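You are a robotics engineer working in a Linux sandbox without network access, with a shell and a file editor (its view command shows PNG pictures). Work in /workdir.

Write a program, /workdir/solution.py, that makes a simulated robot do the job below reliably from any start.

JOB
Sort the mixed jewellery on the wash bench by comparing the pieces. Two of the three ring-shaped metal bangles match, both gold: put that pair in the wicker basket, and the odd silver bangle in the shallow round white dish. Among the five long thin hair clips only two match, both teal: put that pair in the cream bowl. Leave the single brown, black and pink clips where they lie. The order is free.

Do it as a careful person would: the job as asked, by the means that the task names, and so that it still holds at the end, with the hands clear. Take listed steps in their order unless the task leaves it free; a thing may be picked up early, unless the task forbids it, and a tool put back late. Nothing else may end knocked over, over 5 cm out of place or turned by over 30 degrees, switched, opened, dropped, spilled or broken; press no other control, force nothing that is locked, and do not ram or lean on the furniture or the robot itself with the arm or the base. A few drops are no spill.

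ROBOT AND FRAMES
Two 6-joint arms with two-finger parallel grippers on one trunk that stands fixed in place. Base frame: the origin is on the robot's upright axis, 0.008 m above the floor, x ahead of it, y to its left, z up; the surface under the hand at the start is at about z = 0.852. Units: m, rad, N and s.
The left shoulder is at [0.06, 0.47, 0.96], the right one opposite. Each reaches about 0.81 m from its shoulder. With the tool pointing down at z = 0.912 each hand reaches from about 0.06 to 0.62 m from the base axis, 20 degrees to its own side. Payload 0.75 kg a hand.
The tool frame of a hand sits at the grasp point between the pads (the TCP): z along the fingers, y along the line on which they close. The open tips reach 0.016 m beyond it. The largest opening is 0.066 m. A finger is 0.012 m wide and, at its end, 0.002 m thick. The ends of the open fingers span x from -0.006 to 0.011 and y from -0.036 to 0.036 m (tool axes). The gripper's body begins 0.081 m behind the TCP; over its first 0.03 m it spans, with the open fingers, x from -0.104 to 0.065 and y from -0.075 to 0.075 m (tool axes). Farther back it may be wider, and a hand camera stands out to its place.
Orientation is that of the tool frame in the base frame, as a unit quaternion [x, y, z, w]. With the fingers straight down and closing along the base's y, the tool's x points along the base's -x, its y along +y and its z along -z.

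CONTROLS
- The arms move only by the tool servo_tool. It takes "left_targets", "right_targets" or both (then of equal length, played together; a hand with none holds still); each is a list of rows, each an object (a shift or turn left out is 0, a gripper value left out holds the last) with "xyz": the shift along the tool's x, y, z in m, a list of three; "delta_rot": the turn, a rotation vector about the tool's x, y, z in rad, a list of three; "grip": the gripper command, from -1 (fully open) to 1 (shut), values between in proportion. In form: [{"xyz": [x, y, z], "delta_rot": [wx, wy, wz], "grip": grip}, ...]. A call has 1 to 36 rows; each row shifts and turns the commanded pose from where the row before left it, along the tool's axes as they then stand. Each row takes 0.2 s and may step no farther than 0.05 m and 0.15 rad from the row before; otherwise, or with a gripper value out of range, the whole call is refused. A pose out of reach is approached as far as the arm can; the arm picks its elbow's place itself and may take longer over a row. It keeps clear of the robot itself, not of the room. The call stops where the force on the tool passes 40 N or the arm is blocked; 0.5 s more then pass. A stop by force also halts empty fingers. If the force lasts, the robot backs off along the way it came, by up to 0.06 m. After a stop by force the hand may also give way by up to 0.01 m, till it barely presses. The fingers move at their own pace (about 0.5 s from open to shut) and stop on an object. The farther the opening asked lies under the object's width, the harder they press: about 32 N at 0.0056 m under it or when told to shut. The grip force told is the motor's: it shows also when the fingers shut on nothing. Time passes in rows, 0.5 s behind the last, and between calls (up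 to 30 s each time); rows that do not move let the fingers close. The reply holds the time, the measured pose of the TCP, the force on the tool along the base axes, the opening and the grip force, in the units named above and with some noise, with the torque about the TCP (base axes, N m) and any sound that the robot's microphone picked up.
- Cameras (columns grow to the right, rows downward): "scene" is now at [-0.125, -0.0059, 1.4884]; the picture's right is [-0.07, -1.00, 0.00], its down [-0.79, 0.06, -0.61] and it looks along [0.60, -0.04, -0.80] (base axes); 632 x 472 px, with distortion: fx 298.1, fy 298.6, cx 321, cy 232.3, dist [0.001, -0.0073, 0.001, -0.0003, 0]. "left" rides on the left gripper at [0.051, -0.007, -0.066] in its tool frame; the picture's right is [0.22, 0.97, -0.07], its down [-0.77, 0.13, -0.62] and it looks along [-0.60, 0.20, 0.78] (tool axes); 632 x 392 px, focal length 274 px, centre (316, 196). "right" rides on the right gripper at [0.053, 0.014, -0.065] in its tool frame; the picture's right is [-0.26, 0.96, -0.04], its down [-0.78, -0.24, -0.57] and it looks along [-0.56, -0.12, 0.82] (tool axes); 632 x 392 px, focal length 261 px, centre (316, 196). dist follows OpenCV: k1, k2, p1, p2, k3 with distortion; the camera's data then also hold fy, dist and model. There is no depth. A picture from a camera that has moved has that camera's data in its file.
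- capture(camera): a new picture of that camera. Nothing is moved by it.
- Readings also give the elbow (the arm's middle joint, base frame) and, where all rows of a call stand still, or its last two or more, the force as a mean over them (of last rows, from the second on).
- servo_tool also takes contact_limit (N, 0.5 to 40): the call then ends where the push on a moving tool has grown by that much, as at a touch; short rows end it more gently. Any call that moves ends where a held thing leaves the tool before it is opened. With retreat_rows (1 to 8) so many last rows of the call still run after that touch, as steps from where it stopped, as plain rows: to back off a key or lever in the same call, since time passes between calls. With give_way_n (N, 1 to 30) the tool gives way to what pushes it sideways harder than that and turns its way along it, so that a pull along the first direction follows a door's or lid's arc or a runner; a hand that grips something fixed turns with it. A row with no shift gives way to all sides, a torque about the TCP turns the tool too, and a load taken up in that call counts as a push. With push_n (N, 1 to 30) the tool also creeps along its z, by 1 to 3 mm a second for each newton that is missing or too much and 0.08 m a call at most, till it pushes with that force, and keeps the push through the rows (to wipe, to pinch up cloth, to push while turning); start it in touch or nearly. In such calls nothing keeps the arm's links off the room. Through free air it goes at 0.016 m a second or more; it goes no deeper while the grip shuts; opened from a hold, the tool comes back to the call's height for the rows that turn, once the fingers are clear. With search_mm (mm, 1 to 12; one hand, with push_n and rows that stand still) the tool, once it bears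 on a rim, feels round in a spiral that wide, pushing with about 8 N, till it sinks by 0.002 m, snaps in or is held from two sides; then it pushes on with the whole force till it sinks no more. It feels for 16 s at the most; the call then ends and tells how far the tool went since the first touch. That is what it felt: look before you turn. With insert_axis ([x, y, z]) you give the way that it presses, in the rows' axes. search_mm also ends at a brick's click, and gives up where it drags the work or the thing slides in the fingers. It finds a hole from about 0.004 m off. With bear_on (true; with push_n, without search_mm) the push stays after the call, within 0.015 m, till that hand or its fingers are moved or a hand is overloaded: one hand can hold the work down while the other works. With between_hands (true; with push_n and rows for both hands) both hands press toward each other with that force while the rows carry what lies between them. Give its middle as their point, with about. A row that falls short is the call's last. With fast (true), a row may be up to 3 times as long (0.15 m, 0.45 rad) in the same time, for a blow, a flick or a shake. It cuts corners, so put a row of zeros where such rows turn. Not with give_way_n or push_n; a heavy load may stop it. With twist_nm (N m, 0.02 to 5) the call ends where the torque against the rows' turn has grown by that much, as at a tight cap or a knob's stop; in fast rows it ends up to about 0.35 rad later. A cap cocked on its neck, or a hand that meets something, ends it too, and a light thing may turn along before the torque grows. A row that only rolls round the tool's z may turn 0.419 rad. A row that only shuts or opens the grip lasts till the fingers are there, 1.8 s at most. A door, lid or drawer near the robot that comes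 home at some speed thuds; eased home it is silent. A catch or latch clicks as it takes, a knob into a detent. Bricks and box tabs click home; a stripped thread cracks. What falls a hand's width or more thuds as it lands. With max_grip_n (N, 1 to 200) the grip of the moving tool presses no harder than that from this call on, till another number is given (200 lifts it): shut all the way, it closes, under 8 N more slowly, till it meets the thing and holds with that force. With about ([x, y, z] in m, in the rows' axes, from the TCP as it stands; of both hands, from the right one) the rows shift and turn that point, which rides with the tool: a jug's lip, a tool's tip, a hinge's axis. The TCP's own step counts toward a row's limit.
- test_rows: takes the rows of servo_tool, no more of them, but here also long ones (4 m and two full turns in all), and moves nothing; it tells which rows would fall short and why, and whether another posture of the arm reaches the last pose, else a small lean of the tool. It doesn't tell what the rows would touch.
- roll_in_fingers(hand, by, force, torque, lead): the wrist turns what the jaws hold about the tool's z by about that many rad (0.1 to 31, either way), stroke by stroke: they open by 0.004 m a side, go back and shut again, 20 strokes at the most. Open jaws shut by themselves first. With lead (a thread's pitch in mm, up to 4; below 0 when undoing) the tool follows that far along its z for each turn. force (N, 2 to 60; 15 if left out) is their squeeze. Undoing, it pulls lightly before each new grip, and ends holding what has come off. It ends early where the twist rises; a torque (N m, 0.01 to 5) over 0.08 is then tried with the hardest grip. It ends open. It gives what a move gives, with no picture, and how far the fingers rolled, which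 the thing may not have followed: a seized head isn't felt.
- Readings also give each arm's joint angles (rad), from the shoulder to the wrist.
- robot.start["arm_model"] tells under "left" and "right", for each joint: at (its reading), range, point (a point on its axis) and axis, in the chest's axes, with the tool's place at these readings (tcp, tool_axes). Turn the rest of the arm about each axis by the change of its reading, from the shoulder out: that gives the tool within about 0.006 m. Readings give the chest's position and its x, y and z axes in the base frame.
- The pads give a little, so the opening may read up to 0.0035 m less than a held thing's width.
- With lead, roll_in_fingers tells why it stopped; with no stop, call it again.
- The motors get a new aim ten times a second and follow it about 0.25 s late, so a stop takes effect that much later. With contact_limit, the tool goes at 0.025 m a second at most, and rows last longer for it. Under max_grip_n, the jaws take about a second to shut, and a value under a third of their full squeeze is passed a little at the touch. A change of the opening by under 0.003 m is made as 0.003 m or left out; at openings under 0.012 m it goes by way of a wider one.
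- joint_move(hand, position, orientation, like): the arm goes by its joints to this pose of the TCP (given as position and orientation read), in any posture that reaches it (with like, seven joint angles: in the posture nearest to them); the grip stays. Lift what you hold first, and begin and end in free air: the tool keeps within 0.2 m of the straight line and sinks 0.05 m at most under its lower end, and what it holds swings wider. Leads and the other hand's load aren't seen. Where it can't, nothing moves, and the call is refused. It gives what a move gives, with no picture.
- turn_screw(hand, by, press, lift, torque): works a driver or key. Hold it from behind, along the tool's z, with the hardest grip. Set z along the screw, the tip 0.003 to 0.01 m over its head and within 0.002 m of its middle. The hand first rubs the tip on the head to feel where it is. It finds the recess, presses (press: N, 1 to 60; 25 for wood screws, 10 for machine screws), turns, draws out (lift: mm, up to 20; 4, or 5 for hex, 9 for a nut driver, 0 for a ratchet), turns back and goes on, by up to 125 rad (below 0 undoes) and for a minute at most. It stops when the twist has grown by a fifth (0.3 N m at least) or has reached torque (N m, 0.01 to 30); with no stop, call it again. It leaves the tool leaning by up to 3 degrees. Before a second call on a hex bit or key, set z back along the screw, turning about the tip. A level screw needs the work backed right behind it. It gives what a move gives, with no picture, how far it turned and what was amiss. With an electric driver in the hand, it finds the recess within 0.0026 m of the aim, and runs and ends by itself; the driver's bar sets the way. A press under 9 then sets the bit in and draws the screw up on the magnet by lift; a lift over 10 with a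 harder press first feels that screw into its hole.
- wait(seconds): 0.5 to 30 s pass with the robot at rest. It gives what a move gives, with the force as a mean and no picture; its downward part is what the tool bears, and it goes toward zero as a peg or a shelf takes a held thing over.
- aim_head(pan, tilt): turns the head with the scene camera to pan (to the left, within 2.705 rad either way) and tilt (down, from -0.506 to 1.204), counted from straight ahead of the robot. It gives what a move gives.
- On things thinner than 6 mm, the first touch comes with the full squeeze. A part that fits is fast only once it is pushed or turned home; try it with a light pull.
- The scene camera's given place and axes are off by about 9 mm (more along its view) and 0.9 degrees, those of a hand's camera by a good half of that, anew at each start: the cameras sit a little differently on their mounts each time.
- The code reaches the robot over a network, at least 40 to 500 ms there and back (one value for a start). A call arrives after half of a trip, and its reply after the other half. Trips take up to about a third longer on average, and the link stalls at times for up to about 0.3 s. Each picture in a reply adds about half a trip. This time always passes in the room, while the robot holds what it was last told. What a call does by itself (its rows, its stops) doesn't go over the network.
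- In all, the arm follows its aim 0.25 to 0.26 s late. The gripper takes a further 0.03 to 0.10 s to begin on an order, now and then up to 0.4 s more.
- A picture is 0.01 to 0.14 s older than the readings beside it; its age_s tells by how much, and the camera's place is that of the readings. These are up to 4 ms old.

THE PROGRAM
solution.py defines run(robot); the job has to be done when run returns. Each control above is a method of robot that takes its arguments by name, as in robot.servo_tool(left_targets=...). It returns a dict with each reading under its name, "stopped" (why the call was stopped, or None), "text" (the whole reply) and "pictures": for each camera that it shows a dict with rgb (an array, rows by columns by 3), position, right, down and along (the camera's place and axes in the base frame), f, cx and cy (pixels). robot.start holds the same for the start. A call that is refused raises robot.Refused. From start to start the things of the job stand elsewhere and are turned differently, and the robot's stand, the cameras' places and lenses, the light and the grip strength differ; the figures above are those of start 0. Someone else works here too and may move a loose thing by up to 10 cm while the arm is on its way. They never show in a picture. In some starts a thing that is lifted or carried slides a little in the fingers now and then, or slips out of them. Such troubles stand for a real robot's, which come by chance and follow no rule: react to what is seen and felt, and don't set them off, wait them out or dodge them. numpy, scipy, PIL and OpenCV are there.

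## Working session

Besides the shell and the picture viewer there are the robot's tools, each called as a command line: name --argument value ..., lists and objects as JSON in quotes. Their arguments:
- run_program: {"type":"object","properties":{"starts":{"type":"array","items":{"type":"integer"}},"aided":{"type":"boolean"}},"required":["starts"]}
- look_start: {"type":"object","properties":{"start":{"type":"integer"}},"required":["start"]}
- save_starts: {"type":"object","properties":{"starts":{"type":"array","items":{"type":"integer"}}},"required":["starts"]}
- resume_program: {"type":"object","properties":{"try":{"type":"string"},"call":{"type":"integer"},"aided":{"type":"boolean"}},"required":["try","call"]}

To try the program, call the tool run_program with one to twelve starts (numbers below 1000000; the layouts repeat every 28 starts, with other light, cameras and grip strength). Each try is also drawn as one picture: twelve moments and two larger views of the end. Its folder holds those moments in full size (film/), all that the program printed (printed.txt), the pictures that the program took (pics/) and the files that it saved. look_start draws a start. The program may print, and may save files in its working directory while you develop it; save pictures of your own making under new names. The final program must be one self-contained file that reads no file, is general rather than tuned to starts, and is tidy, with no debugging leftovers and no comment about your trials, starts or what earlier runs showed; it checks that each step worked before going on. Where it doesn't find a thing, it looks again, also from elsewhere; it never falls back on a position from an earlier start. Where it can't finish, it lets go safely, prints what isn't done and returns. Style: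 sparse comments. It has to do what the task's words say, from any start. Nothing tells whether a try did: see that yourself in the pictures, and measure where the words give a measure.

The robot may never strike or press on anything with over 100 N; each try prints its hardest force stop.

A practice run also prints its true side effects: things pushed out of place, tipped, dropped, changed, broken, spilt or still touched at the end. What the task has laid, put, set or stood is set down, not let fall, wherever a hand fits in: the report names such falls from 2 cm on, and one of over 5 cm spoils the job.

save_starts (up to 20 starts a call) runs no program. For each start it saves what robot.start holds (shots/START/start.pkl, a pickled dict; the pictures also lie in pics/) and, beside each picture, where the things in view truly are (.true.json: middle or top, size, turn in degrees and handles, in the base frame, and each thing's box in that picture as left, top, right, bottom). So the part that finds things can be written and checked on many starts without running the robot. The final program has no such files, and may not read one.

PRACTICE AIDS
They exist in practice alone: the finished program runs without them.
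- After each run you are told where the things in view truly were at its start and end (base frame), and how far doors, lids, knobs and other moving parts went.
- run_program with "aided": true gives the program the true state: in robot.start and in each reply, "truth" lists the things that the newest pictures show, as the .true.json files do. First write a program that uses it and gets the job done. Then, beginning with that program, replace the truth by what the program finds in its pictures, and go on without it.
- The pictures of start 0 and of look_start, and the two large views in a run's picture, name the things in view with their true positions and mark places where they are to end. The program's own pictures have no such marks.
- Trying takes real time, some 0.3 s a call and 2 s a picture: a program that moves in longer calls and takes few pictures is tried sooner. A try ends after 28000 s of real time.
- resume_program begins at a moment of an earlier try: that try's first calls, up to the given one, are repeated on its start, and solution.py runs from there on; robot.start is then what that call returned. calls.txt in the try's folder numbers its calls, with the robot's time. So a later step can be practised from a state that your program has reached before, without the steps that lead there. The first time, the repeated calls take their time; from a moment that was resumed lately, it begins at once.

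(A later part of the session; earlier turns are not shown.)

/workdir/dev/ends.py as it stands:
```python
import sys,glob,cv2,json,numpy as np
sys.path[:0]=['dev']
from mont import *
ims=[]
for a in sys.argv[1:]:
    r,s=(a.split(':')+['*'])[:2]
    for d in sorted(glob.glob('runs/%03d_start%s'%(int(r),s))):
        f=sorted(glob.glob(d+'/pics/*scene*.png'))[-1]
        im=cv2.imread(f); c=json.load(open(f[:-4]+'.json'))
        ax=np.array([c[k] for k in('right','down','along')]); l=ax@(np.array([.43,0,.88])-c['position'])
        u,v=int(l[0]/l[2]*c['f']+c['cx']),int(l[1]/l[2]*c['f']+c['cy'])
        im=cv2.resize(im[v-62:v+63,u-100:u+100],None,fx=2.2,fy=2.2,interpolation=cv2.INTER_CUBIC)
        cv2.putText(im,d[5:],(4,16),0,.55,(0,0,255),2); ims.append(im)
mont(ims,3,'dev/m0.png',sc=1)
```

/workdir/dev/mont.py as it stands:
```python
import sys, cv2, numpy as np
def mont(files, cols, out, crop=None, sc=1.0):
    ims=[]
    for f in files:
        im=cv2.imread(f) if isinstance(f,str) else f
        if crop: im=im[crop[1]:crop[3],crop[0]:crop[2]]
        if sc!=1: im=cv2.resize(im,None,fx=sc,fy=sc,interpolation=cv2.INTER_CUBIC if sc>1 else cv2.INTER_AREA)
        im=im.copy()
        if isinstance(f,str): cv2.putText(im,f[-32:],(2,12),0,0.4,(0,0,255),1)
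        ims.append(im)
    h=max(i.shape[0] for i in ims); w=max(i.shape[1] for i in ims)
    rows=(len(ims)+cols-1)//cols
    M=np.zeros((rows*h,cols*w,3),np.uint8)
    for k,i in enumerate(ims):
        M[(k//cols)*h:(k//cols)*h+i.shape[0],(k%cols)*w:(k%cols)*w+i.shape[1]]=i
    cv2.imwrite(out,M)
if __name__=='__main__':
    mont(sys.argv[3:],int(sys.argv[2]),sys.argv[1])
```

run_program --starts '[229,230,231,232,233,234,235,236,237]'

```text
start 229: the program ran to its end; ended at 257 s after 256 calls; force stops 0; side effects: hair clip was let fall 2 cm into its place; picture: runs/042_start229/film.png
truly, at the start (base frame, m): bangle middle [0.413, 0.152, 0.856], turned -175.0 degrees; guest basket top [0.385, -0.033, 0.857], turned -179.0 degrees; bangle middle [0.313, 0.188, 0.856], turned -133.0 degrees; hair clip middle [0.503, -0.432, 0.852], turned -101.0 degrees; salts bowl top [0.385, -0.206, 0.855], turned -171.0 degrees; bangle middle [0.522, -0.199, 0.856], turned -6.0 degrees; spare soap dish top [0.571, -0.042, 0.855], turned -85.0 degrees; hair clip middle [0.41, -0.49, 0.852], turned -30.0 degrees; hair clip middle [0.434, 0.236, 0.852], turned 32.0 degrees; hair clip middle [0.302, -0.214, 0.852], turned 88.0 degrees; salts bowl middle [0.385, -0.206, 0.876], turned -171.0 degrees; hair clip jaw middle [0.301, -0.217, 0.859], turned to -0.0 degrees (shut 0.0, open 19.0); guest basket middle [0.385, -0.033, 0.877], turned -179.0 degrees; hair clip jaw middle [0.458, -0.322, 0.859], turned to -0.0 degrees (shut 0.0, open 19.0); hair clip jaw middle [0.407, -0.489, 0.859], turned to -0.0 degrees (shut 0.0, open 19.0); hair clip jaw middle [0.504, -0.429, 0.859], turned to -0.0 degrees (shut 0.0, open 19.0)
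truly, at the end (base frame, m): bangle middle [0.349, -0.046, 0.863], turned -169.0 degrees; guest basket top [0.385, -0.031, 0.857], turned -179.0 degrees; bangle middle [0.431, -0.022, 0.863], turned -123.0 degrees; hair clip middle [0.382, -0.211, 0.87], turned -83.0 degrees; salts bowl top [0.385, -0.206, 0.855], turned -171.0 degrees; hair clip middle [0.377, -0.203, 0.88], turned -125.0 degrees; bangle middle [0.569, -0.04, 0.861], turned -88.0 degrees; spare soap dish top [0.571, -0.042, 0.855], turned -85.0 degrees; hair clip middle [0.41, -0.49, 0.852], turned -30.0 degrees; hair clip middle [0.302, -0.214, 0.852], turned 88.0 degrees; hair clip jaw middle [0.407, -0.489, 0.859], turned to -0.0 degrees (shut 0.0, open 19.0); hair clip jaw middle [0.301, -0.217, 0.859], turned to -0.0 degrees (shut 0.0, open 19.0); hair clip jaw middle [0.378, -0.199, 0.886], turned to -0.0 degrees (shut 0.0, open 19.0); hair clip jaw middle [0.381, -0.207, 0.876], turned to -0.0 degrees (shut 0.0, open 19.0); salts bowl middle [0.385, -0.206, 0.876], turned -171.0 degrees; cleaning sponge middle [0.528, 0.518, 0.868]
truly, parts that move: hair clip jaw turns from 0 (shut) to 19 (open) degrees: -0 at the start, -0 to -0 on the way, -0 at the end; hair clip jaw turns from 0 (shut) to 19 (open) degrees: -0 at the start, -0 to -0 on the way, -0 at the end; hair clip jaw turns from 0 (shut) to 19 (open) degrees: -0 at the start, -0 to -0 on the way, -0 at the end; hair clip jaw turns from 0 (shut) to 19 (open) degrees: -0 at the start, -0 to -0 on the way, -0 at the end; hair clip jaw turns from 0 (shut) to 19 (open) degrees: -0 at the start, -0 to -0 on the way, -0 at the end; soap blanks drawer slides from 0 (shut) to 328 (open) mm: 0 at the start, 0 to 0 on the way, 0 at the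 end; hair clip jaw turns from 0 (shut) to 19 (open) degrees: -0 at the start, -0 to -0 on the way, -0 at the end; oils drawer slides from 0 (shut) to 328 (open) mm: 0 at the start, 0 to 0 on the way, 0 at the end
All five pieces are sorted.

start 230: the program ran to its end; ended at 329 s after 290 calls; force stops 0; side effects: none; picture: runs/042_start230/film.png
truly, at the start (base frame, m): bangle middle [0.404, 0.239, 0.864], turned -88.0 degrees; guest basket top [0.387, 0.08, 0.864], turned 6.0 degrees; bangle middle [0.293, 0.272, 0.864], turned -108.0 degrees; hair clip middle [0.442, -0.31, 0.86], turned -14.0 degrees; salts bowl top [0.371, -0.101, 0.863], turned 4.0 degrees; hair clip middle [0.302, -0.192, 0.86], turned -84.0 degrees; bangle middle [0.516, -0.204, 0.864], turned -175.0 degrees; spare soap dish top [0.581, 0.085, 0.863], turned -72.0 degrees; hair clip middle [0.478, -0.379, 0.86], turned -165.0 degrees; hair clip middle [0.314, 0.38, 0.86], turned 34.0 degrees; hair clip middle [0.271, -0.089, 0.86], turned 49.0 degrees; hair clip jaw middle [0.269, -0.091, 0.867], turned to -0.0 degrees (shut 0.0, open 19.0); hair clip jaw middle [0.302, -0.189, 0.867], turned to -0.0 degrees (shut 0.0, open 19.0); salts bowl middle [0.371, -0.101, 0.883], turned 4.0 degrees; guest basket middle [0.387, 0.08, 0.882], turned 6.0 degrees; hair clip jaw middle [0.439, -0.309, 0.867], turned to -0.0 degrees (shut 0.0, open 19.0)
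truly, at the end (base frame, m): bangle middle [0.35, 0.067, 0.87], turned -111.0 degrees; guest basket top [0.387, 0.08, 0.864], turned 6.0 degrees; bangle middle [0.426, 0.099, 0.87], turned -126.0 degrees; hair clip middle [0.367, -0.103, 0.888], turned -29.0 degrees; salts bowl top [0.369, -0.101, 0.863], turned 6.0 degrees; hair clip middle [0.365, -0.104, 0.877], turned -136.0 degrees; bangle middle [0.584, 0.083, 0.869], turned -104.0 degrees; spare soap dish top [0.581, 0.085, 0.863], turned -72.0 degrees; hair clip middle [0.478, -0.379, 0.86], turned -165.0 degrees; hair clip middle [0.314, 0.38, 0.86], turned 34.0 degrees; hair clip middle [0.271, -0.089, 0.86], turned 49.0 degrees; hair clip jaw middle [0.312, 0.379, 0.867], turned to -0.0 degrees (shut 0.0, open 19.0); hair clip jaw middle [0.481, -0.378, 0.867], turned to -0.0 degrees (shut 0.0, open 19.0); hand lotion pump middle [0.59, -0.471, 1.025], slid to -0.0 (shut 0.0, open 0.013); wooden spatula middle [0.53, 0.408, 0.86], turned -87.0 degrees; pot lid middle [0.537, -0.312, 0.898], turned -91.0 degrees
truly, parts that move: hair clip jaw turns from 0 (shut) to 19 (open) degrees: -0 at the start, -0 to -0 on the way, -0 at the end; hair clip jaw turns from 0 (shut) to 19 (open) degrees: -0 at the start, -0 to -0 on the way, -0 at the end; hair clip jaw turns from 0 (shut) to 19 (open) degrees: -0 at the start, -0 to -0 on the way, -0 at the end; hair clip jaw turns from 0 (shut) to 19 (open) degrees: -0 at the start, -0 to -0 on the way, -0 at the end; hair clip jaw turns from 0 (shut) to 19 (open) degrees: -0 at the start, -0 to -0 on the way, -0 at the end; hand lotion pump slides from 0 (shut) to 13 (open) mm: -0 at the start, -0 to -0 on the way, -0 at the end; soap blanks drawer slides from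 0 (shut) to 328 (open) mm: 0 at the start, 0 to 0 on the way, 0 at the end; hair clip jaw turns from 0 (shut) to 19 (open) degrees: -0 at the start, -0 to -0 on the way, -0 at the end
All five pieces are sorted.

start 231: the program ran to its end; ended at 249 s after 248 calls; force stops 0; side effects: none; picture: runs/042_start231/film.png
truly, at the start (base frame, m): bangle middle [0.376, 0.222, 0.866], turned -104.0 degrees; guest basket top [0.348, 0.06, 0.866], turned 3.0 degrees; bangle middle [0.264, 0.199, 0.866], turned -168.0 degrees; hair clip middle [0.311, -0.3, 0.861], turned 30.0 degrees; salts bowl top [0.367, -0.136, 0.864], turned -6.0 degrees; hair clip middle [0.366, -0.294, 0.861], turned -63.0 degrees; bangle middle [0.5, -0.082, 0.866], turned -91.0 degrees; spare soap dish top [0.553, 0.015, 0.864], turned -95.0 degrees; hair clip middle [0.245, -0.328, 0.861], turned 94.0 degrees; hair clip middle [0.394, 0.415, 0.861], turned 17.0 degrees; hair clip middle [0.235, -0.114, 0.861], turned 140.0 degrees; hair clip jaw middle [0.238, -0.116, 0.869], turned to -0.0 degrees (shut 0.0, open 19.0); guest basket middle [0.348, 0.06, 0.886], turned 3.0 degrees; salts bowl middle [0.367, -0.136, 0.886], turned -6.0 degrees; hair clip jaw middle [0.308, -0.301, 0.869], turned to -0.0 degrees (shut 0.0, open 19.0); hair clip jaw middle [0.364, -0.291, 0.869], turned to -0.0 degrees (shut 0.0, open 19.0)
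truly, at the end (base frame, m): bangle middle [0.394, 0.068, 0.872], turned -66.0 degrees; guest basket top [0.348, 0.06, 0.866], turned 3.0 degrees; bangle middle [0.313, 0.042, 0.872], turned -169.0 degrees; hair clip middle [0.375, -0.141, 0.895], turned 46.0 degrees; salts bowl top [0.368, -0.135, 0.864], turned -5.0 degrees; hair clip middle [0.365, -0.136, 0.885], turned -46.0 degrees; bangle middle [0.555, 0.014, 0.871], turned -108.0 degrees; spare soap dish top [0.553, 0.015, 0.864], turned -95.0 degrees; hair clip middle [0.245, -0.328, 0.861], turned 94.0 degrees; hair clip middle [0.394, 0.415, 0.861], turned 17.0 degrees; hair clip middle [0.235, -0.114, 0.861], turned 140.0 degrees; hair clip jaw middle [0.245, -0.331, 0.869], turned to -0.0 degrees (shut 0.0, open 19.0); hair clip jaw middle [0.392, 0.414, 0.869], turned to -0.0 degrees (shut 0.0, open 19.0); hand lotion pump middle [0.568, -0.493, 1.027], slid to -0.0 (shut 0.0, open 0.013); wooden spatula middle [0.483, 0.384, 0.861], turned -85.0 degrees; pot lid middle [0.51, -0.335, 0.902], turned -89.0 degrees
truly, parts that move: hair clip jaw turns from 0 (shut) to 19 (open) degrees: -0 at the start, -0 to -0 on the way, -0 at the end; hair clip jaw turns from 0 (shut) to 19 (open) degrees: -0 at the start, -0 to -0 on the way, -0 at the end; hair clip jaw turns from 0 (shut) to 19 (open) degrees: -0 at the start, -0 to -0 on the way, -0 at the end; hair clip jaw turns from 0 (shut) to 19 (open) degrees: -0 at the start, -0 to -0 on the way, -0 at the end; hair clip jaw turns from 0 (shut) to 19 (open) degrees: -0 at the start, -0 to -0 on the way, -0 at the end; hand lotion pump slides from 0 (shut) to 13 (open) mm: -0 at the start, -0 to -0 on the way, -0 at the end; soap blanks drawer slides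 from 0 (shut) to 328 (open) mm: 0 at the start, 0 to 0 on the way, 0 at the end; hair clip jaw turns from 0 (shut) to 19 (open) degrees: -0 at the start, -0 to -0 on the way, -0 at the end
All five pieces are sorted.

start 232: the program ran to its end; ended at 301 s after 267 calls; force stops 0; side effects: none; picture: runs/042_start232/film.png
truly, at the start (base frame, m): bangle middle [0.384, 0.322, 0.866], turned -77.0 degrees; guest basket top [0.362, 0.12, 0.866], turned -5.0 degrees; bangle middle [0.307, 0.275, 0.866], turned 162.0 degrees; hair clip middle [0.443, -0.301, 0.862], turned -21.0 degrees; salts bowl top [0.357, -0.056, 0.864], turned 104.0 degrees; hair clip middle [0.401, -0.233, 0.862], turned -113.0 degrees; bangle middle [0.473, -0.117, 0.866], turned 12.0 degrees; spare soap dish top [0.563, 0.129, 0.864], turned -98.0 degrees; hair clip middle [0.336, -0.216, 0.862], turned -37.0 degrees; hair clip middle [0.298, 0.449, 0.862], turned 174.0 degrees; hair clip middle [0.26, -0.15, 0.862], turned 79.0 degrees; hair clip jaw middle [0.26, -0.152, 0.869], turned to -0.0 degrees (shut 0.0, open 19.0); salts bowl middle [0.357, -0.056, 0.885], turned 104.0 degrees; guest basket middle [0.362, 0.12, 0.886], turned -5.0 degrees; hair clip jaw middle [0.334, -0.214, 0.869], turned to -0.0 degrees (shut 0.0, open 19.0); hair clip jaw middle [0.402, -0.23, 0.869], turned to -0.0 degrees (shut 0.0, open 19.0)
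truly, at the end (base frame, m): bangle middle [0.323, 0.109, 0.872], turned -113.0 degrees; guest basket top [0.362, 0.12, 0.866], turned -5.0 degrees; bangle middle [0.41, 0.125, 0.872], turned 142.0 degrees; hair clip middle [0.352, -0.054, 0.891], turned -36.0 degrees; salts bowl top [0.354, -0.053, 0.864], turned 105.0 degrees; hair clip middle [0.35, -0.056, 0.88], turned -139.0 degrees; bangle middle [0.566, 0.129, 0.871], turned 54.0 degrees; spare soap dish top [0.563, 0.129, 0.864], turned -98.0 degrees; hair clip middle [0.336, -0.216, 0.862], turned -37.0 degrees; hair clip middle [0.298, 0.449, 0.862], turned 174.0 degrees; hair clip middle [0.26, -0.15, 0.862], turned 79.0 degrees; hair clip jaw middle [0.301, 0.448, 0.869], turned to -0.0 degrees (shut 0.0, open 19.0); wooden spatula middle [0.489, 0.462, 0.862], turned -84.0 degrees; hair clip jaw middle [0.334, -0.214, 0.869], turned to -0.0 degrees (shut 0.0, open 19.0); hand lotion pump middle [0.592, -0.413, 1.027], slid to -0.0 (shut 0.0, open 0.013); monday lid middle [0.538, -0.545, 0.878], turned to -0.0 degrees (shut 0.0, open 120.0)
truly, parts that move: hair clip jaw turns from 0 (shut) to 19 (open) degrees: -0 at the start, -0 to -0 on the way, -0 at the end; hair clip jaw turns from 0 (shut) to 19 (open) degrees: -0 at the start, -0 to -0 on the way, -0 at the end; hair clip jaw turns from 0 (shut) to 19 (open) degrees: -0 at the start, -0 to -0 on the way, -0 at the end; hair clip jaw turns from 0 (shut) to 19 (open) degrees: -0 at the start, -0 to -0 on the way, -0 at the end; hair clip jaw turns from 0 (shut) to 19 (open) degrees: -0 at the start, -0 to -0 on the way, -0 at the end; hand lotion pump slides from 0 (shut) to 13 (open) mm: -0 at the start, -0 to -0 on the way, -0 at the end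; hair clip jaw turns from 0 (shut) to 19 (open) degrees: -0 at the start, -0 to -0 on the way, -0 at the end; soap blanks drawer slides from 0 (shut) to 328 (open) mm: 0 at the start, 0 to 0 on the way, 0 at the end
All five pieces are sorted.

start 233: the program ran to its end; ended at 268 s after 244 calls; force stops 0; side effects: none; picture: runs/042_start233/film.png
truly, at the start (base frame, m): bangle middle [0.496, 0.222, 0.866], turned -105.0 degrees; guest basket top [0.396, 0.099, 0.866], turned -11.0 degrees; bangle middle [0.344, 0.248, 0.866], turned 102.0 degrees; hair clip middle [0.411, -0.321, 0.862], turned -123.0 degrees; salts bowl top [0.404, -0.094, 0.865], turned 162.0 degrees; hair clip middle [0.351, -0.225, 0.862], turned 102.0 degrees; bangle middle [0.554, -0.094, 0.866], turned 98.0 degrees; spare soap dish top [0.599, 0.004, 0.865], turned -110.0 degrees; hair clip middle [0.31, -0.403, 0.862], turned -21.0 degrees; hair clip middle [0.421, 0.408, 0.862], turned -118.0 degrees; hair clip middle [0.297, -0.089, 0.862], turned 84.0 degrees; hair clip jaw middle [0.297, -0.092, 0.869], turned to -0.0 degrees (shut 0.0, open 19.0); salts bowl middle [0.404, -0.094, 0.887], turned 162.0 degrees; hair clip jaw middle [0.351, -0.227, 0.869], turned to -0.0 degrees (shut 0.0, open 19.0); guest basket middle [0.396, 0.099, 0.885], turned -11.0 degrees; hair clip jaw middle [0.412, -0.318, 0.869], turned to -0.0 degrees (shut 0.0, open 19.0)
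truly, at the end (base frame, m): bangle middle [0.44, 0.105, 0.872], turned -45.0 degrees; guest basket top [0.395, 0.097, 0.866], turned -12.0 degrees; bangle middle [0.363, 0.091, 0.872], turned 80.0 degrees; salts bowl top [0.403, -0.096, 0.865], turned 159.0 degrees; hair clip middle [0.401, -0.102, 0.881], turned 95.0 degrees; bangle middle [0.598, 0.007, 0.871], turned 70.0 degrees; spare soap dish top [0.599, 0.004, 0.865], turned -110.0 degrees; hair clip middle [0.31, -0.403, 0.862], turned -21.0 degrees; hair clip middle [0.297, -0.089, 0.862], turned 84.0 degrees; hair clip jaw middle [0.308, -0.402, 0.869], turned to -0.0 degrees (shut 0.0, open 19.0); hair clip jaw middle [0.422, 0.411, 0.869], turned to -0.0 degrees (shut 0.0, open 19.0); hand lotion pump middle [0.573, -0.512, 1.027], slid to -0.0 (shut 0.0, open 0.013); pot lid middle [0.537, -0.348, 0.9], turned -97.0 degrees; hand balm pot middle [0.537, -0.348, 0.88], turned -97.0 degrees; hand lotion bottle middle [0.574, -0.504, 0.931], turned -7.0 degrees; monday lid middle [0.499, -0.631, 0.878], turned to -0.0 degrees (shut 0.0, open 120.0)
truly, parts that move: hair clip jaw turns from 0 (shut) to 19 (open) degrees: -0 at the start, -0 to -0 on the way, -0 at the end; hair clip jaw turns from 0 (shut) to 19 (open) degrees: -0 at the start, -0 to -0 on the way, -0 at the end; hair clip jaw turns from 0 (shut) to 19 (open) degrees: -0 at the start, -0 to -0 on the way, -0 at the end; hair clip jaw turns from 0 (shut) to 19 (open) degrees: -0 at the start, -0 to -0 on the way, -0 at the end; hair clip jaw turns from 0 (shut) to 19 (open) degrees: -0 at the start, -0 to -0 on the way, -0 at the end; hand lotion pump slides from 0 (shut) to 13 (open) mm: -0 at the start, -0 to -0 on the way, -0 at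 the end; soap blanks drawer slides from 0 (shut) to 328 (open) mm: 0 at the start, 0 to 0 on the way, 0 at the end; hair clip jaw turns from 0 (shut) to 19 (open) degrees: -0 at the start, -0 to -0 on the way, -0 at the end
All five pieces are sorted.

start 234: the program ran to its end; ended at 256 s after 244 calls; force stops 0; side effects: none; picture: runs/042_start234/film.png
truly, at the start (base frame, m): bangle middle [0.433, 0.281, 0.873], turned -145.0 degrees; guest basket top [0.398, 0.086, 0.873], turned 1.0 degrees; bangle middle [0.319, 0.266, 0.873], turned -38.0 degrees; hair clip middle [0.533, -0.199, 0.869], turned -66.0 degrees; salts bowl top [0.441, -0.13, 0.872], turned -105.0 degrees; hair clip middle [0.375, -0.231, 0.869], turned 80.0 degrees; bangle middle [0.544, -0.083, 0.873], turned 85.0 degrees; spare soap dish top [0.607, 0.08, 0.872], turned -93.0 degrees; hair clip middle [0.363, -0.376, 0.869], turned 103.0 degrees; hair clip middle [0.468, 0.453, 0.869], turned 134.0 degrees; hair clip middle [0.345, -0.14, 0.869], turned 72.0 degrees; hair clip jaw middle [0.344, -0.143, 0.876], turned to -0.0 degrees (shut 0.0, open 19.0); guest basket middle [0.398, 0.086, 0.892], turned 1.0 degrees; hair clip jaw middle [0.374, -0.234, 0.876], turned to -0.0 degrees (shut 0.0, open 19.0); salts bowl middle [0.441, -0.13, 0.894], turned -105.0 degrees; hair clip jaw middle [0.364, -0.378, 0.876], turned to -0.0 degrees (shut 0.0, open 19.0)
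truly, at the end (base frame, m): bangle middle [0.441, 0.091, 0.879], turned -129.0 degrees; guest basket top [0.398, 0.086, 0.873], turned 1.0 degrees; bangle middle [0.359, 0.068, 0.879], turned -56.0 degrees; hair clip middle [0.431, -0.143, 0.911], turned -120.0 degrees; salts bowl top [0.44, -0.132, 0.872], turned -105.0 degrees; hair clip middle [0.441, -0.134, 0.893], turned 60.0 degrees; bangle middle [0.609, 0.076, 0.878], turned 51.0 degrees; spare soap dish top [0.607, 0.08, 0.872], turned -93.0 degrees; hair clip middle [0.363, -0.376, 0.869], turned 103.0 degrees; hair clip middle [0.468, 0.453, 0.869], turned 134.0 degrees; hair clip middle [0.345, -0.14, 0.869], turned 72.0 degrees; hair clip jaw middle [0.364, -0.378, 0.876], turned to -0.0 degrees (shut 0.0, open 19.0); hair clip jaw middle [0.47, 0.451, 0.876], turned to -0.0 degrees (shut 0.0, open 19.0); wooden spatula middle [0.541, 0.443, 0.869], turned -82.0 degrees; hair clip jaw middle [0.344, -0.143, 0.876], turned to -0.0 degrees (shut 0.0, open 19.0); hair clip jaw middle [0.433, -0.138, 0.917], turned to -0.0 degrees (shut 0.0, open 19.0)
truly, parts that move: hair clip jaw turns from 0 (shut) to 19 (open) degrees: -0 at the start, -0 to -0 on the way, -0 at the end; hair clip jaw turns from 0 (shut) to 19 (open) degrees: -0 at the start, -0 to -0 on the way, -0 at the end; hair clip jaw turns from 0 (shut) to 19 (open) degrees: -0 at the start, -0 to -0 on the way, -0 at the end; hair clip jaw turns from 0 (shut) to 19 (open) degrees: -0 at the start, -0 to -0 on the way, -0 at the end; soap blanks drawer slides from 0 (shut) to 328 (open) mm: 0 at the start, 0 to 0 on the way, 0 at the end; hand lotion pump slides from 0 (shut) to 13 (open) mm: -0 at the start, -0 to -0 on the way, -0 at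 the end; hair clip jaw turns from 0 (shut) to 19 (open) degrees: -0 at the start, -0 to -0 on the way, -0 at the end; hair clip jaw turns from 0 (shut) to 19 (open) degrees: -0 at the start, -0 to -0 on the way, -0 at the end
All five pieces are sorted.

start 235: the program ran to its end; ended at 266 s after 273 calls; force stops 0; side effects: none; picture: runs/042_start235/film.png
truly, at the start (base frame, m): bangle middle [0.431, 0.194, 0.867], turned -109.0 degrees; guest basket top [0.374, 0.06, 0.867], turned 6.0 degrees; bangle middle [0.297, 0.27, 0.867], turned -134.0 degrees; hair clip middle [0.511, -0.198, 0.863], turned 28.0 degrees; salts bowl top [0.377, -0.131, 0.866], turned -158.0 degrees; hair clip middle [0.368, -0.302, 0.863], turned -135.0 degrees; bangle middle [0.506, -0.118, 0.867], turned -85.0 degrees; spare soap dish top [0.557, 0.079, 0.866], turned -94.0 degrees; hair clip middle [0.356, -0.438, 0.863], turned 165.0 degrees; hair clip middle [0.417, 0.412, 0.863], turned 81.0 degrees; hair clip middle [0.268, -0.148, 0.863], turned 111.0 degrees; hair clip jaw middle [0.269, -0.151, 0.871], turned to -0.0 degrees (shut 0.0, open 19.0); guest basket middle [0.374, 0.06, 0.886], turned 6.0 degrees; salts bowl middle [0.377, -0.131, 0.889], turned -158.0 degrees; hair clip jaw middle [0.37, -0.3, 0.871], turned to -0.0 degrees (shut 0.0, open 19.0); hair clip jaw middle [0.509, -0.2, 0.871], turned to -0.0 degrees (shut 0.0, open 19.0)
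truly, at the end (base frame, m): bangle middle [0.422, 0.053, 0.873], turned -137.0 degrees; guest basket top [0.374, 0.059, 0.867], turned 6.0 degrees; bangle middle [0.342, 0.061, 0.873], turned 175.0 degrees; hair clip middle [0.367, -0.13, 0.891], turned 42.0 degrees; salts bowl top [0.373, -0.134, 0.866], turned -149.0 degrees; hair clip middle [0.371, -0.14, 0.883], turned -133.0 degrees; bangle middle [0.557, 0.077, 0.872], turned -121.0 degrees; spare soap dish top [0.557, 0.079, 0.866], turned -94.0 degrees; hair clip middle [0.356, -0.438, 0.863], turned 165.0 degrees; hair clip middle [0.417, 0.412, 0.863], turned 81.0 degrees; hair clip middle [0.268, -0.148, 0.863], turned 111.0 degrees; hair clip jaw middle [0.359, -0.438, 0.871], turned to -0.0 degrees (shut 0.0, open 19.0); hair clip jaw middle [0.417, 0.409, 0.871], turned to -0.0 degrees (shut 0.0, open 19.0); wooden spatula middle [0.491, 0.404, 0.863], turned -82.0 degrees; cleaning sponge middle [0.506, 0.606, 0.879]; hair clip jaw middle [0.269, -0.151, 0.871], turned to -0.0 degrees (shut 0.0, open 19.0)
truly, parts that move: hair clip jaw turns from 0 (shut) to 19 (open) degrees: -0 at the start, -0 to -0 on the way, -0 at the end; hair clip jaw turns from 0 (shut) to 19 (open) degrees: -0 at the start, -0 to -0 on the way, -0 at the end; hair clip jaw turns from 0 (shut) to 19 (open) degrees: -0 at the start, -0 to -0 on the way, -0 at the end; hair clip jaw turns from 0 (shut) to 19 (open) degrees: -0 at the start, -0 to -0 on the way, -0 at the end; hair clip jaw turns from 0 (shut) to 19 (open) degrees: -0 at the start, -0 to -0 on the way, -0 at the end; soap blanks drawer slides from 0 (shut) to 328 (open) mm: 0 at the start, 0 to 0 on the way, 0 at the end; hair clip jaw turns from 0 (shut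) to 19 (open) degrees: -0 at the start, -0 to -0 on the way, -0 at the end; wax drawer slides from 0 (shut) to 328 (open) mm: 0 at the start, 0 to 0 on the way, 0 at the end
All five pieces are sorted.

start 236: the program ran to its end; ended at 281 s after 248 calls; force stops 0; side effects: none; picture: runs/042_start236/film.png
truly, at the start (base frame, m): bangle middle [0.441, 0.382, 0.862], turned 102.0 degrees; guest basket top [0.343, 0.105, 0.862], turned -10.0 degrees; bangle middle [0.29, 0.273, 0.862], turned 148.0 degrees; hair clip middle [0.441, -0.319, 0.858], turned 58.0 degrees; salts bowl top [0.333, -0.081, 0.86], turned 8.0 degrees; hair clip middle [0.278, -0.215, 0.858], turned 25.0 degrees; bangle middle [0.466, -0.051, 0.862], turned 72.0 degrees; spare soap dish top [0.54, 0.056, 0.86], turned -91.0 degrees; hair clip middle [0.28, -0.343, 0.858], turned -115.0 degrees; hair clip middle [0.442, 0.454, 0.858], turned -25.0 degrees; hair clip middle [0.23, -0.195, 0.858], turned -91.0 degrees; salts bowl middle [0.333, -0.081, 0.882], turned 8.0 degrees; guest basket middle [0.343, 0.105, 0.881], turned -10.0 degrees; hair clip jaw middle [0.23, -0.192, 0.865], turned to -0.0 degrees (shut 0.0, open 19.0); hair clip jaw middle [0.276, -0.217, 0.865], turned to -0.0 degrees (shut 0.0, open 19.0); water jug middle [0.559, 0.226, 0.919], turned -131.0 degrees
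truly, at the end (base frame, m): bangle middle [0.389, 0.108, 0.868], turned 81.0 degrees; guest basket top [0.343, 0.105, 0.862], turned -10.0 degrees; bangle middle [0.302, 0.101, 0.868], turned 117.0 degrees; hair clip middle [0.33, -0.086, 0.876], turned 46.0 degrees; salts bowl top [0.333, -0.081, 0.86], turned 8.0 degrees; hair clip middle [0.334, -0.084, 0.887], turned 44.0 degrees; bangle middle [0.54, 0.052, 0.867], turned 8.0 degrees; spare soap dish top [0.54, 0.056, 0.86], turned -91.0 degrees; hair clip middle [0.28, -0.343, 0.858], turned -115.0 degrees; hair clip middle [0.442, 0.454, 0.858], turned -25.0 degrees; hair clip middle [0.229, -0.195, 0.858], turned -94.0 degrees; hair clip jaw middle [0.281, -0.341, 0.865], turned to -0.0 degrees (shut 0.0, open 19.0); hair clip jaw middle [0.439, 0.455, 0.865], turned to -0.0 degrees (shut 0.0, open 19.0); hand lotion pump middle [0.567, -0.458, 1.023], slid to -0.0 (shut 0.0, open 0.013); hair clip jaw middle [0.229, -0.192, 0.865], turned to -0.0 degrees (shut 0.0, open 19.0); wooden spatula middle [0.515, 0.421, 0.857], turned -87.0 degrees
truly, parts that move: hair clip jaw turns from 0 (shut) to 19 (open) degrees: -0 at the start, -0 to -0 on the way, -0 at the end; hair clip jaw turns from 0 (shut) to 19 (open) degrees: -0 at the start, -0 to -0 on the way, -0 at the end; hair clip jaw turns from 0 (shut) to 19 (open) degrees: -0 at the start, -0 to -0 on the way, -0 at the end; hair clip jaw turns from 0 (shut) to 19 (open) degrees: -0 at the start, -0 to -0 on the way, -0 at the end; hair clip jaw turns from 0 (shut) to 19 (open) degrees: -0 at the start, -0 to -0 on the way, -0 at the end; hand lotion pump slides from 0 (shut) to 13 (open) mm: -0 at the start, -0 to -0 on the way, -0 at the end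; soap blanks drawer slides from 0 (shut) to 328 (open) mm: 0 at the start, 0 to 0 on the way, 0 at the end; hair clip jaw turns from 0 (shut) to 19 (open) degrees: -0 at the start, -0 to -0 on the way, -0 at the end
All five pieces are sorted.

start 237: the program ran to its end; ended at 351 s after 259 calls; force stops 0; side effects: none; picture: runs/042_start237/film.png
truly, at the start (base frame, m): bangle middle [0.491, 0.242, 0.875], turned 97.0 degrees; guest basket top [0.413, 0.075, 0.875], turned 169.0 degrees; bangle middle [0.355, 0.266, 0.875], turned 42.0 degrees; hair clip middle [0.372, -0.251, 0.87], turned 52.0 degrees; salts bowl top [0.413, -0.118, 0.873], turned -123.0 degrees; hair clip middle [0.443, -0.251, 0.87], turned 132.0 degrees; bangle middle [0.527, -0.102, 0.875], turned 12.0 degrees; spare soap dish top [0.62, 0.014, 0.873], turned -79.0 degrees; hair clip middle [0.299, -0.295, 0.87], turned 145.0 degrees; hair clip middle [0.301, -0.121, 0.87], turned -134.0 degrees; hair clip jaw middle [0.303, -0.118, 0.878], turned to -0.0 degrees (shut 0.0, open 19.0); salts bowl middle [0.413, -0.118, 0.895], turned -123.0 degrees; guest basket middle [0.413, 0.075, 0.895], turned 169.0 degrees; hair clip jaw middle [0.37, -0.253, 0.878], turned to -0.0 degrees (shut 0.0, open 19.0); hair clip jaw middle [0.301, -0.297, 0.878], turned to -0.0 degrees (shut 0.0, open 19.0); hair clip jaw middle [0.445, -0.253, 0.878], turned to -0.0 degrees (shut 0.0, open 19.0)
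truly, at the end (base frame, m): bangle middle [0.454, 0.066, 0.881], turned 111.0 degrees; guest basket top [0.41, 0.075, 0.875], turned 168.0 degrees; bangle middle [0.365, 0.071, 0.881], turned -9.0 degrees; hair clip middle [0.413, -0.115, 0.895], turned 42.0 degrees; salts bowl top [0.414, -0.117, 0.873], turned -124.0 degrees; hair clip middle [0.407, -0.117, 0.907], turned 132.0 degrees; bangle middle [0.615, 0.008, 0.88], turned -6.0 degrees; spare soap dish top [0.618, 0.006, 0.873], turned -79.0 degrees; hair clip middle [0.299, -0.295, 0.87], turned 145.0 degrees; hair clip middle [0.301, -0.121, 0.87], turned -134.0 degrees; hair clip jaw middle [0.301, -0.297, 0.878], turned to -0.0 degrees (shut 0.0, open 19.0); hand lotion pump middle [0.568, -0.499, 1.035], slid to -0.0 (shut 0.0, open 0.013); hair clip jaw middle [0.48, 0.345, 0.878], turned to -0.0 degrees (shut 0.0, open 19.0); pot lid middle [0.532, -0.335, 0.91], turned -97.0 degrees; hand lotion bottle middle [0.569, -0.491, 0.939], turned -7.0 degrees; monday lid middle [0.493, -0.621, 0.886], turned to -0.0 degrees (shut 0.0, open 120.0)
truly, parts that move: hair clip jaw turns from 0 (shut) to 19 (open) degrees: -0 at the start, -0 to -0 on the way, -0 at the end; hair clip jaw turns from 0 (shut) to 19 (open) degrees: -0 at the start, -0 to -0 on the way, -0 at the end; hair clip jaw turns from 0 (shut) to 19 (open) degrees: -0 at the start, -0 to -0 on the way, -0 at the end; hair clip jaw turns from 0 (shut) to 19 (open) degrees: -0 at the start, -0 to -0 on the way, -0 at the end; hair clip jaw turns from 0 (shut) to 19 (open) degrees: -0 at the start, -0 to -0 on the way, -0 at the end; hand lotion pump slides from 0 (shut) to 13 (open) mm: -0 at the start, -0 to -0 on the way, -0 at the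 end; soap blanks drawer slides from 0 (shut) to 328 (open) mm: 0 at the start, 0 to 0 on the way, 0 at the end; hair clip jaw turns from 0 (shut) to 19 (open) degrees: -0 at the start, -0 to -0 on the way, -0 at the end
All five pieces are sorted.
```

```bash
cd /workdir && python3 dev/ends.py 41 && cp dev/m0.png dev/m1.png && python3 dev/ends.py 42; md5sum solution.py runs/039_start210/solution.py runs/042_start237/solution.py; grep -c -E "dev\(|DEV|truth|pickle" solution.py
```

```text
2b53785bc6693059c92b25712c4d5c8b  solution.py
2b53785bc6693059c92b25712c4d5c8b  runs/039_start210/solution.py
2b53785bc6693059c92b25712c4d5c8b  runs/042_start237/solution.py
0
```

View /workdir/dev/m1.png

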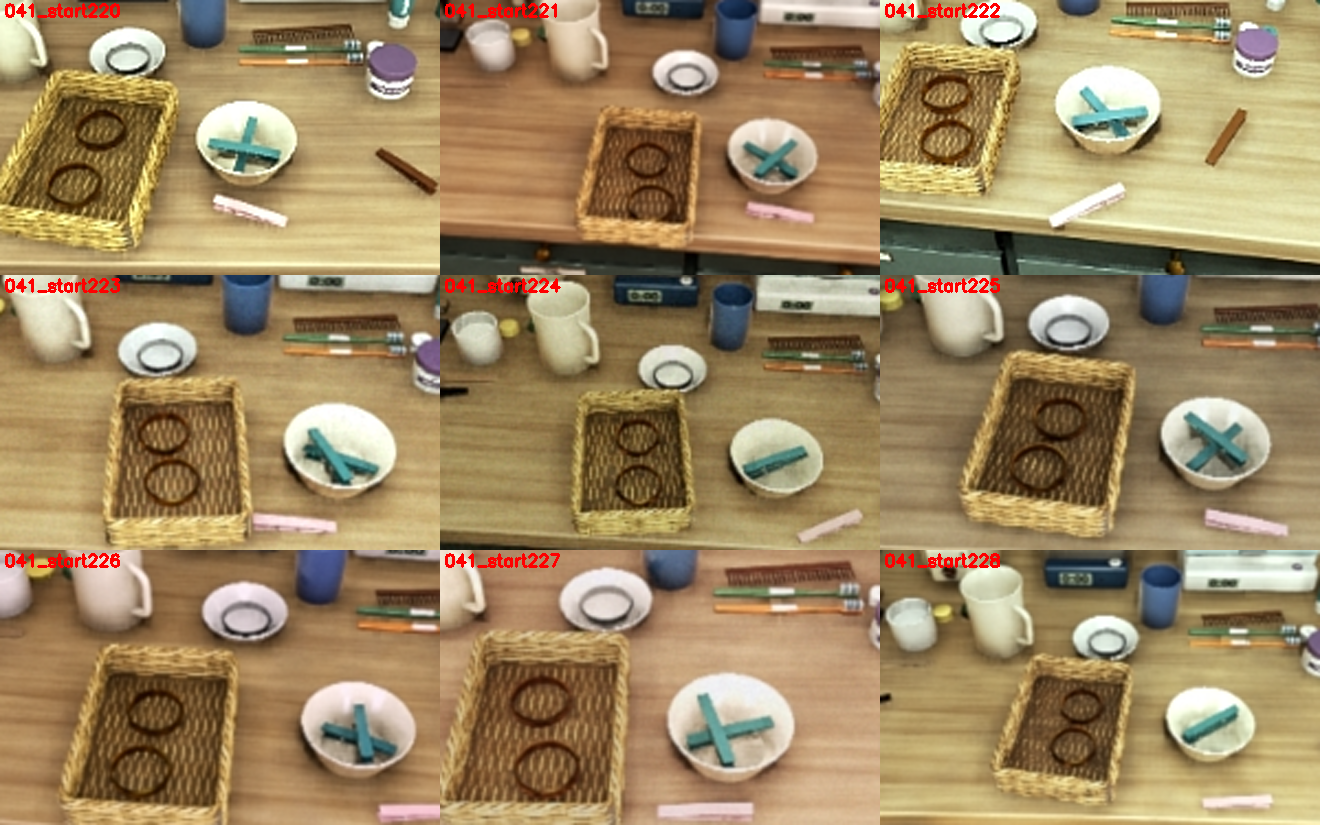

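View /workdir/dev/m0.png

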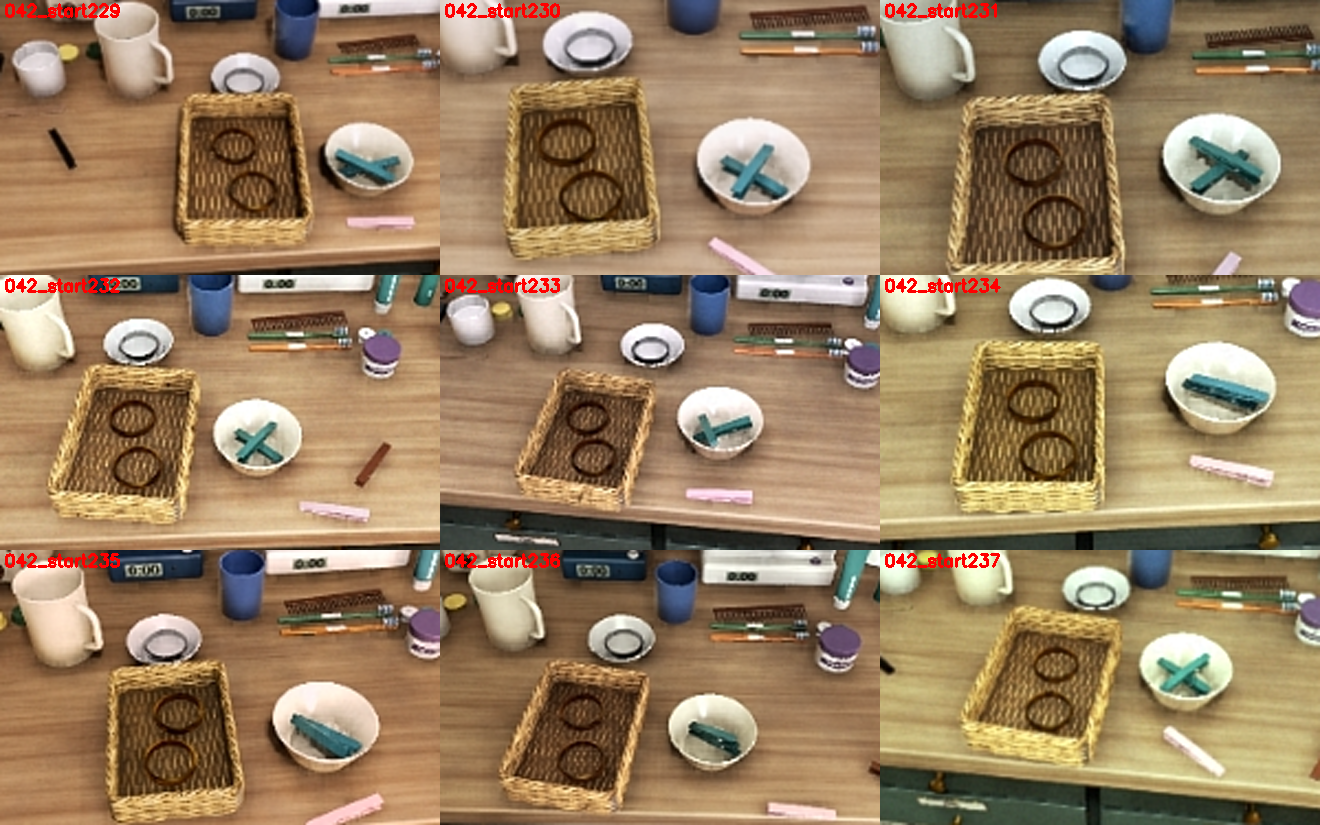

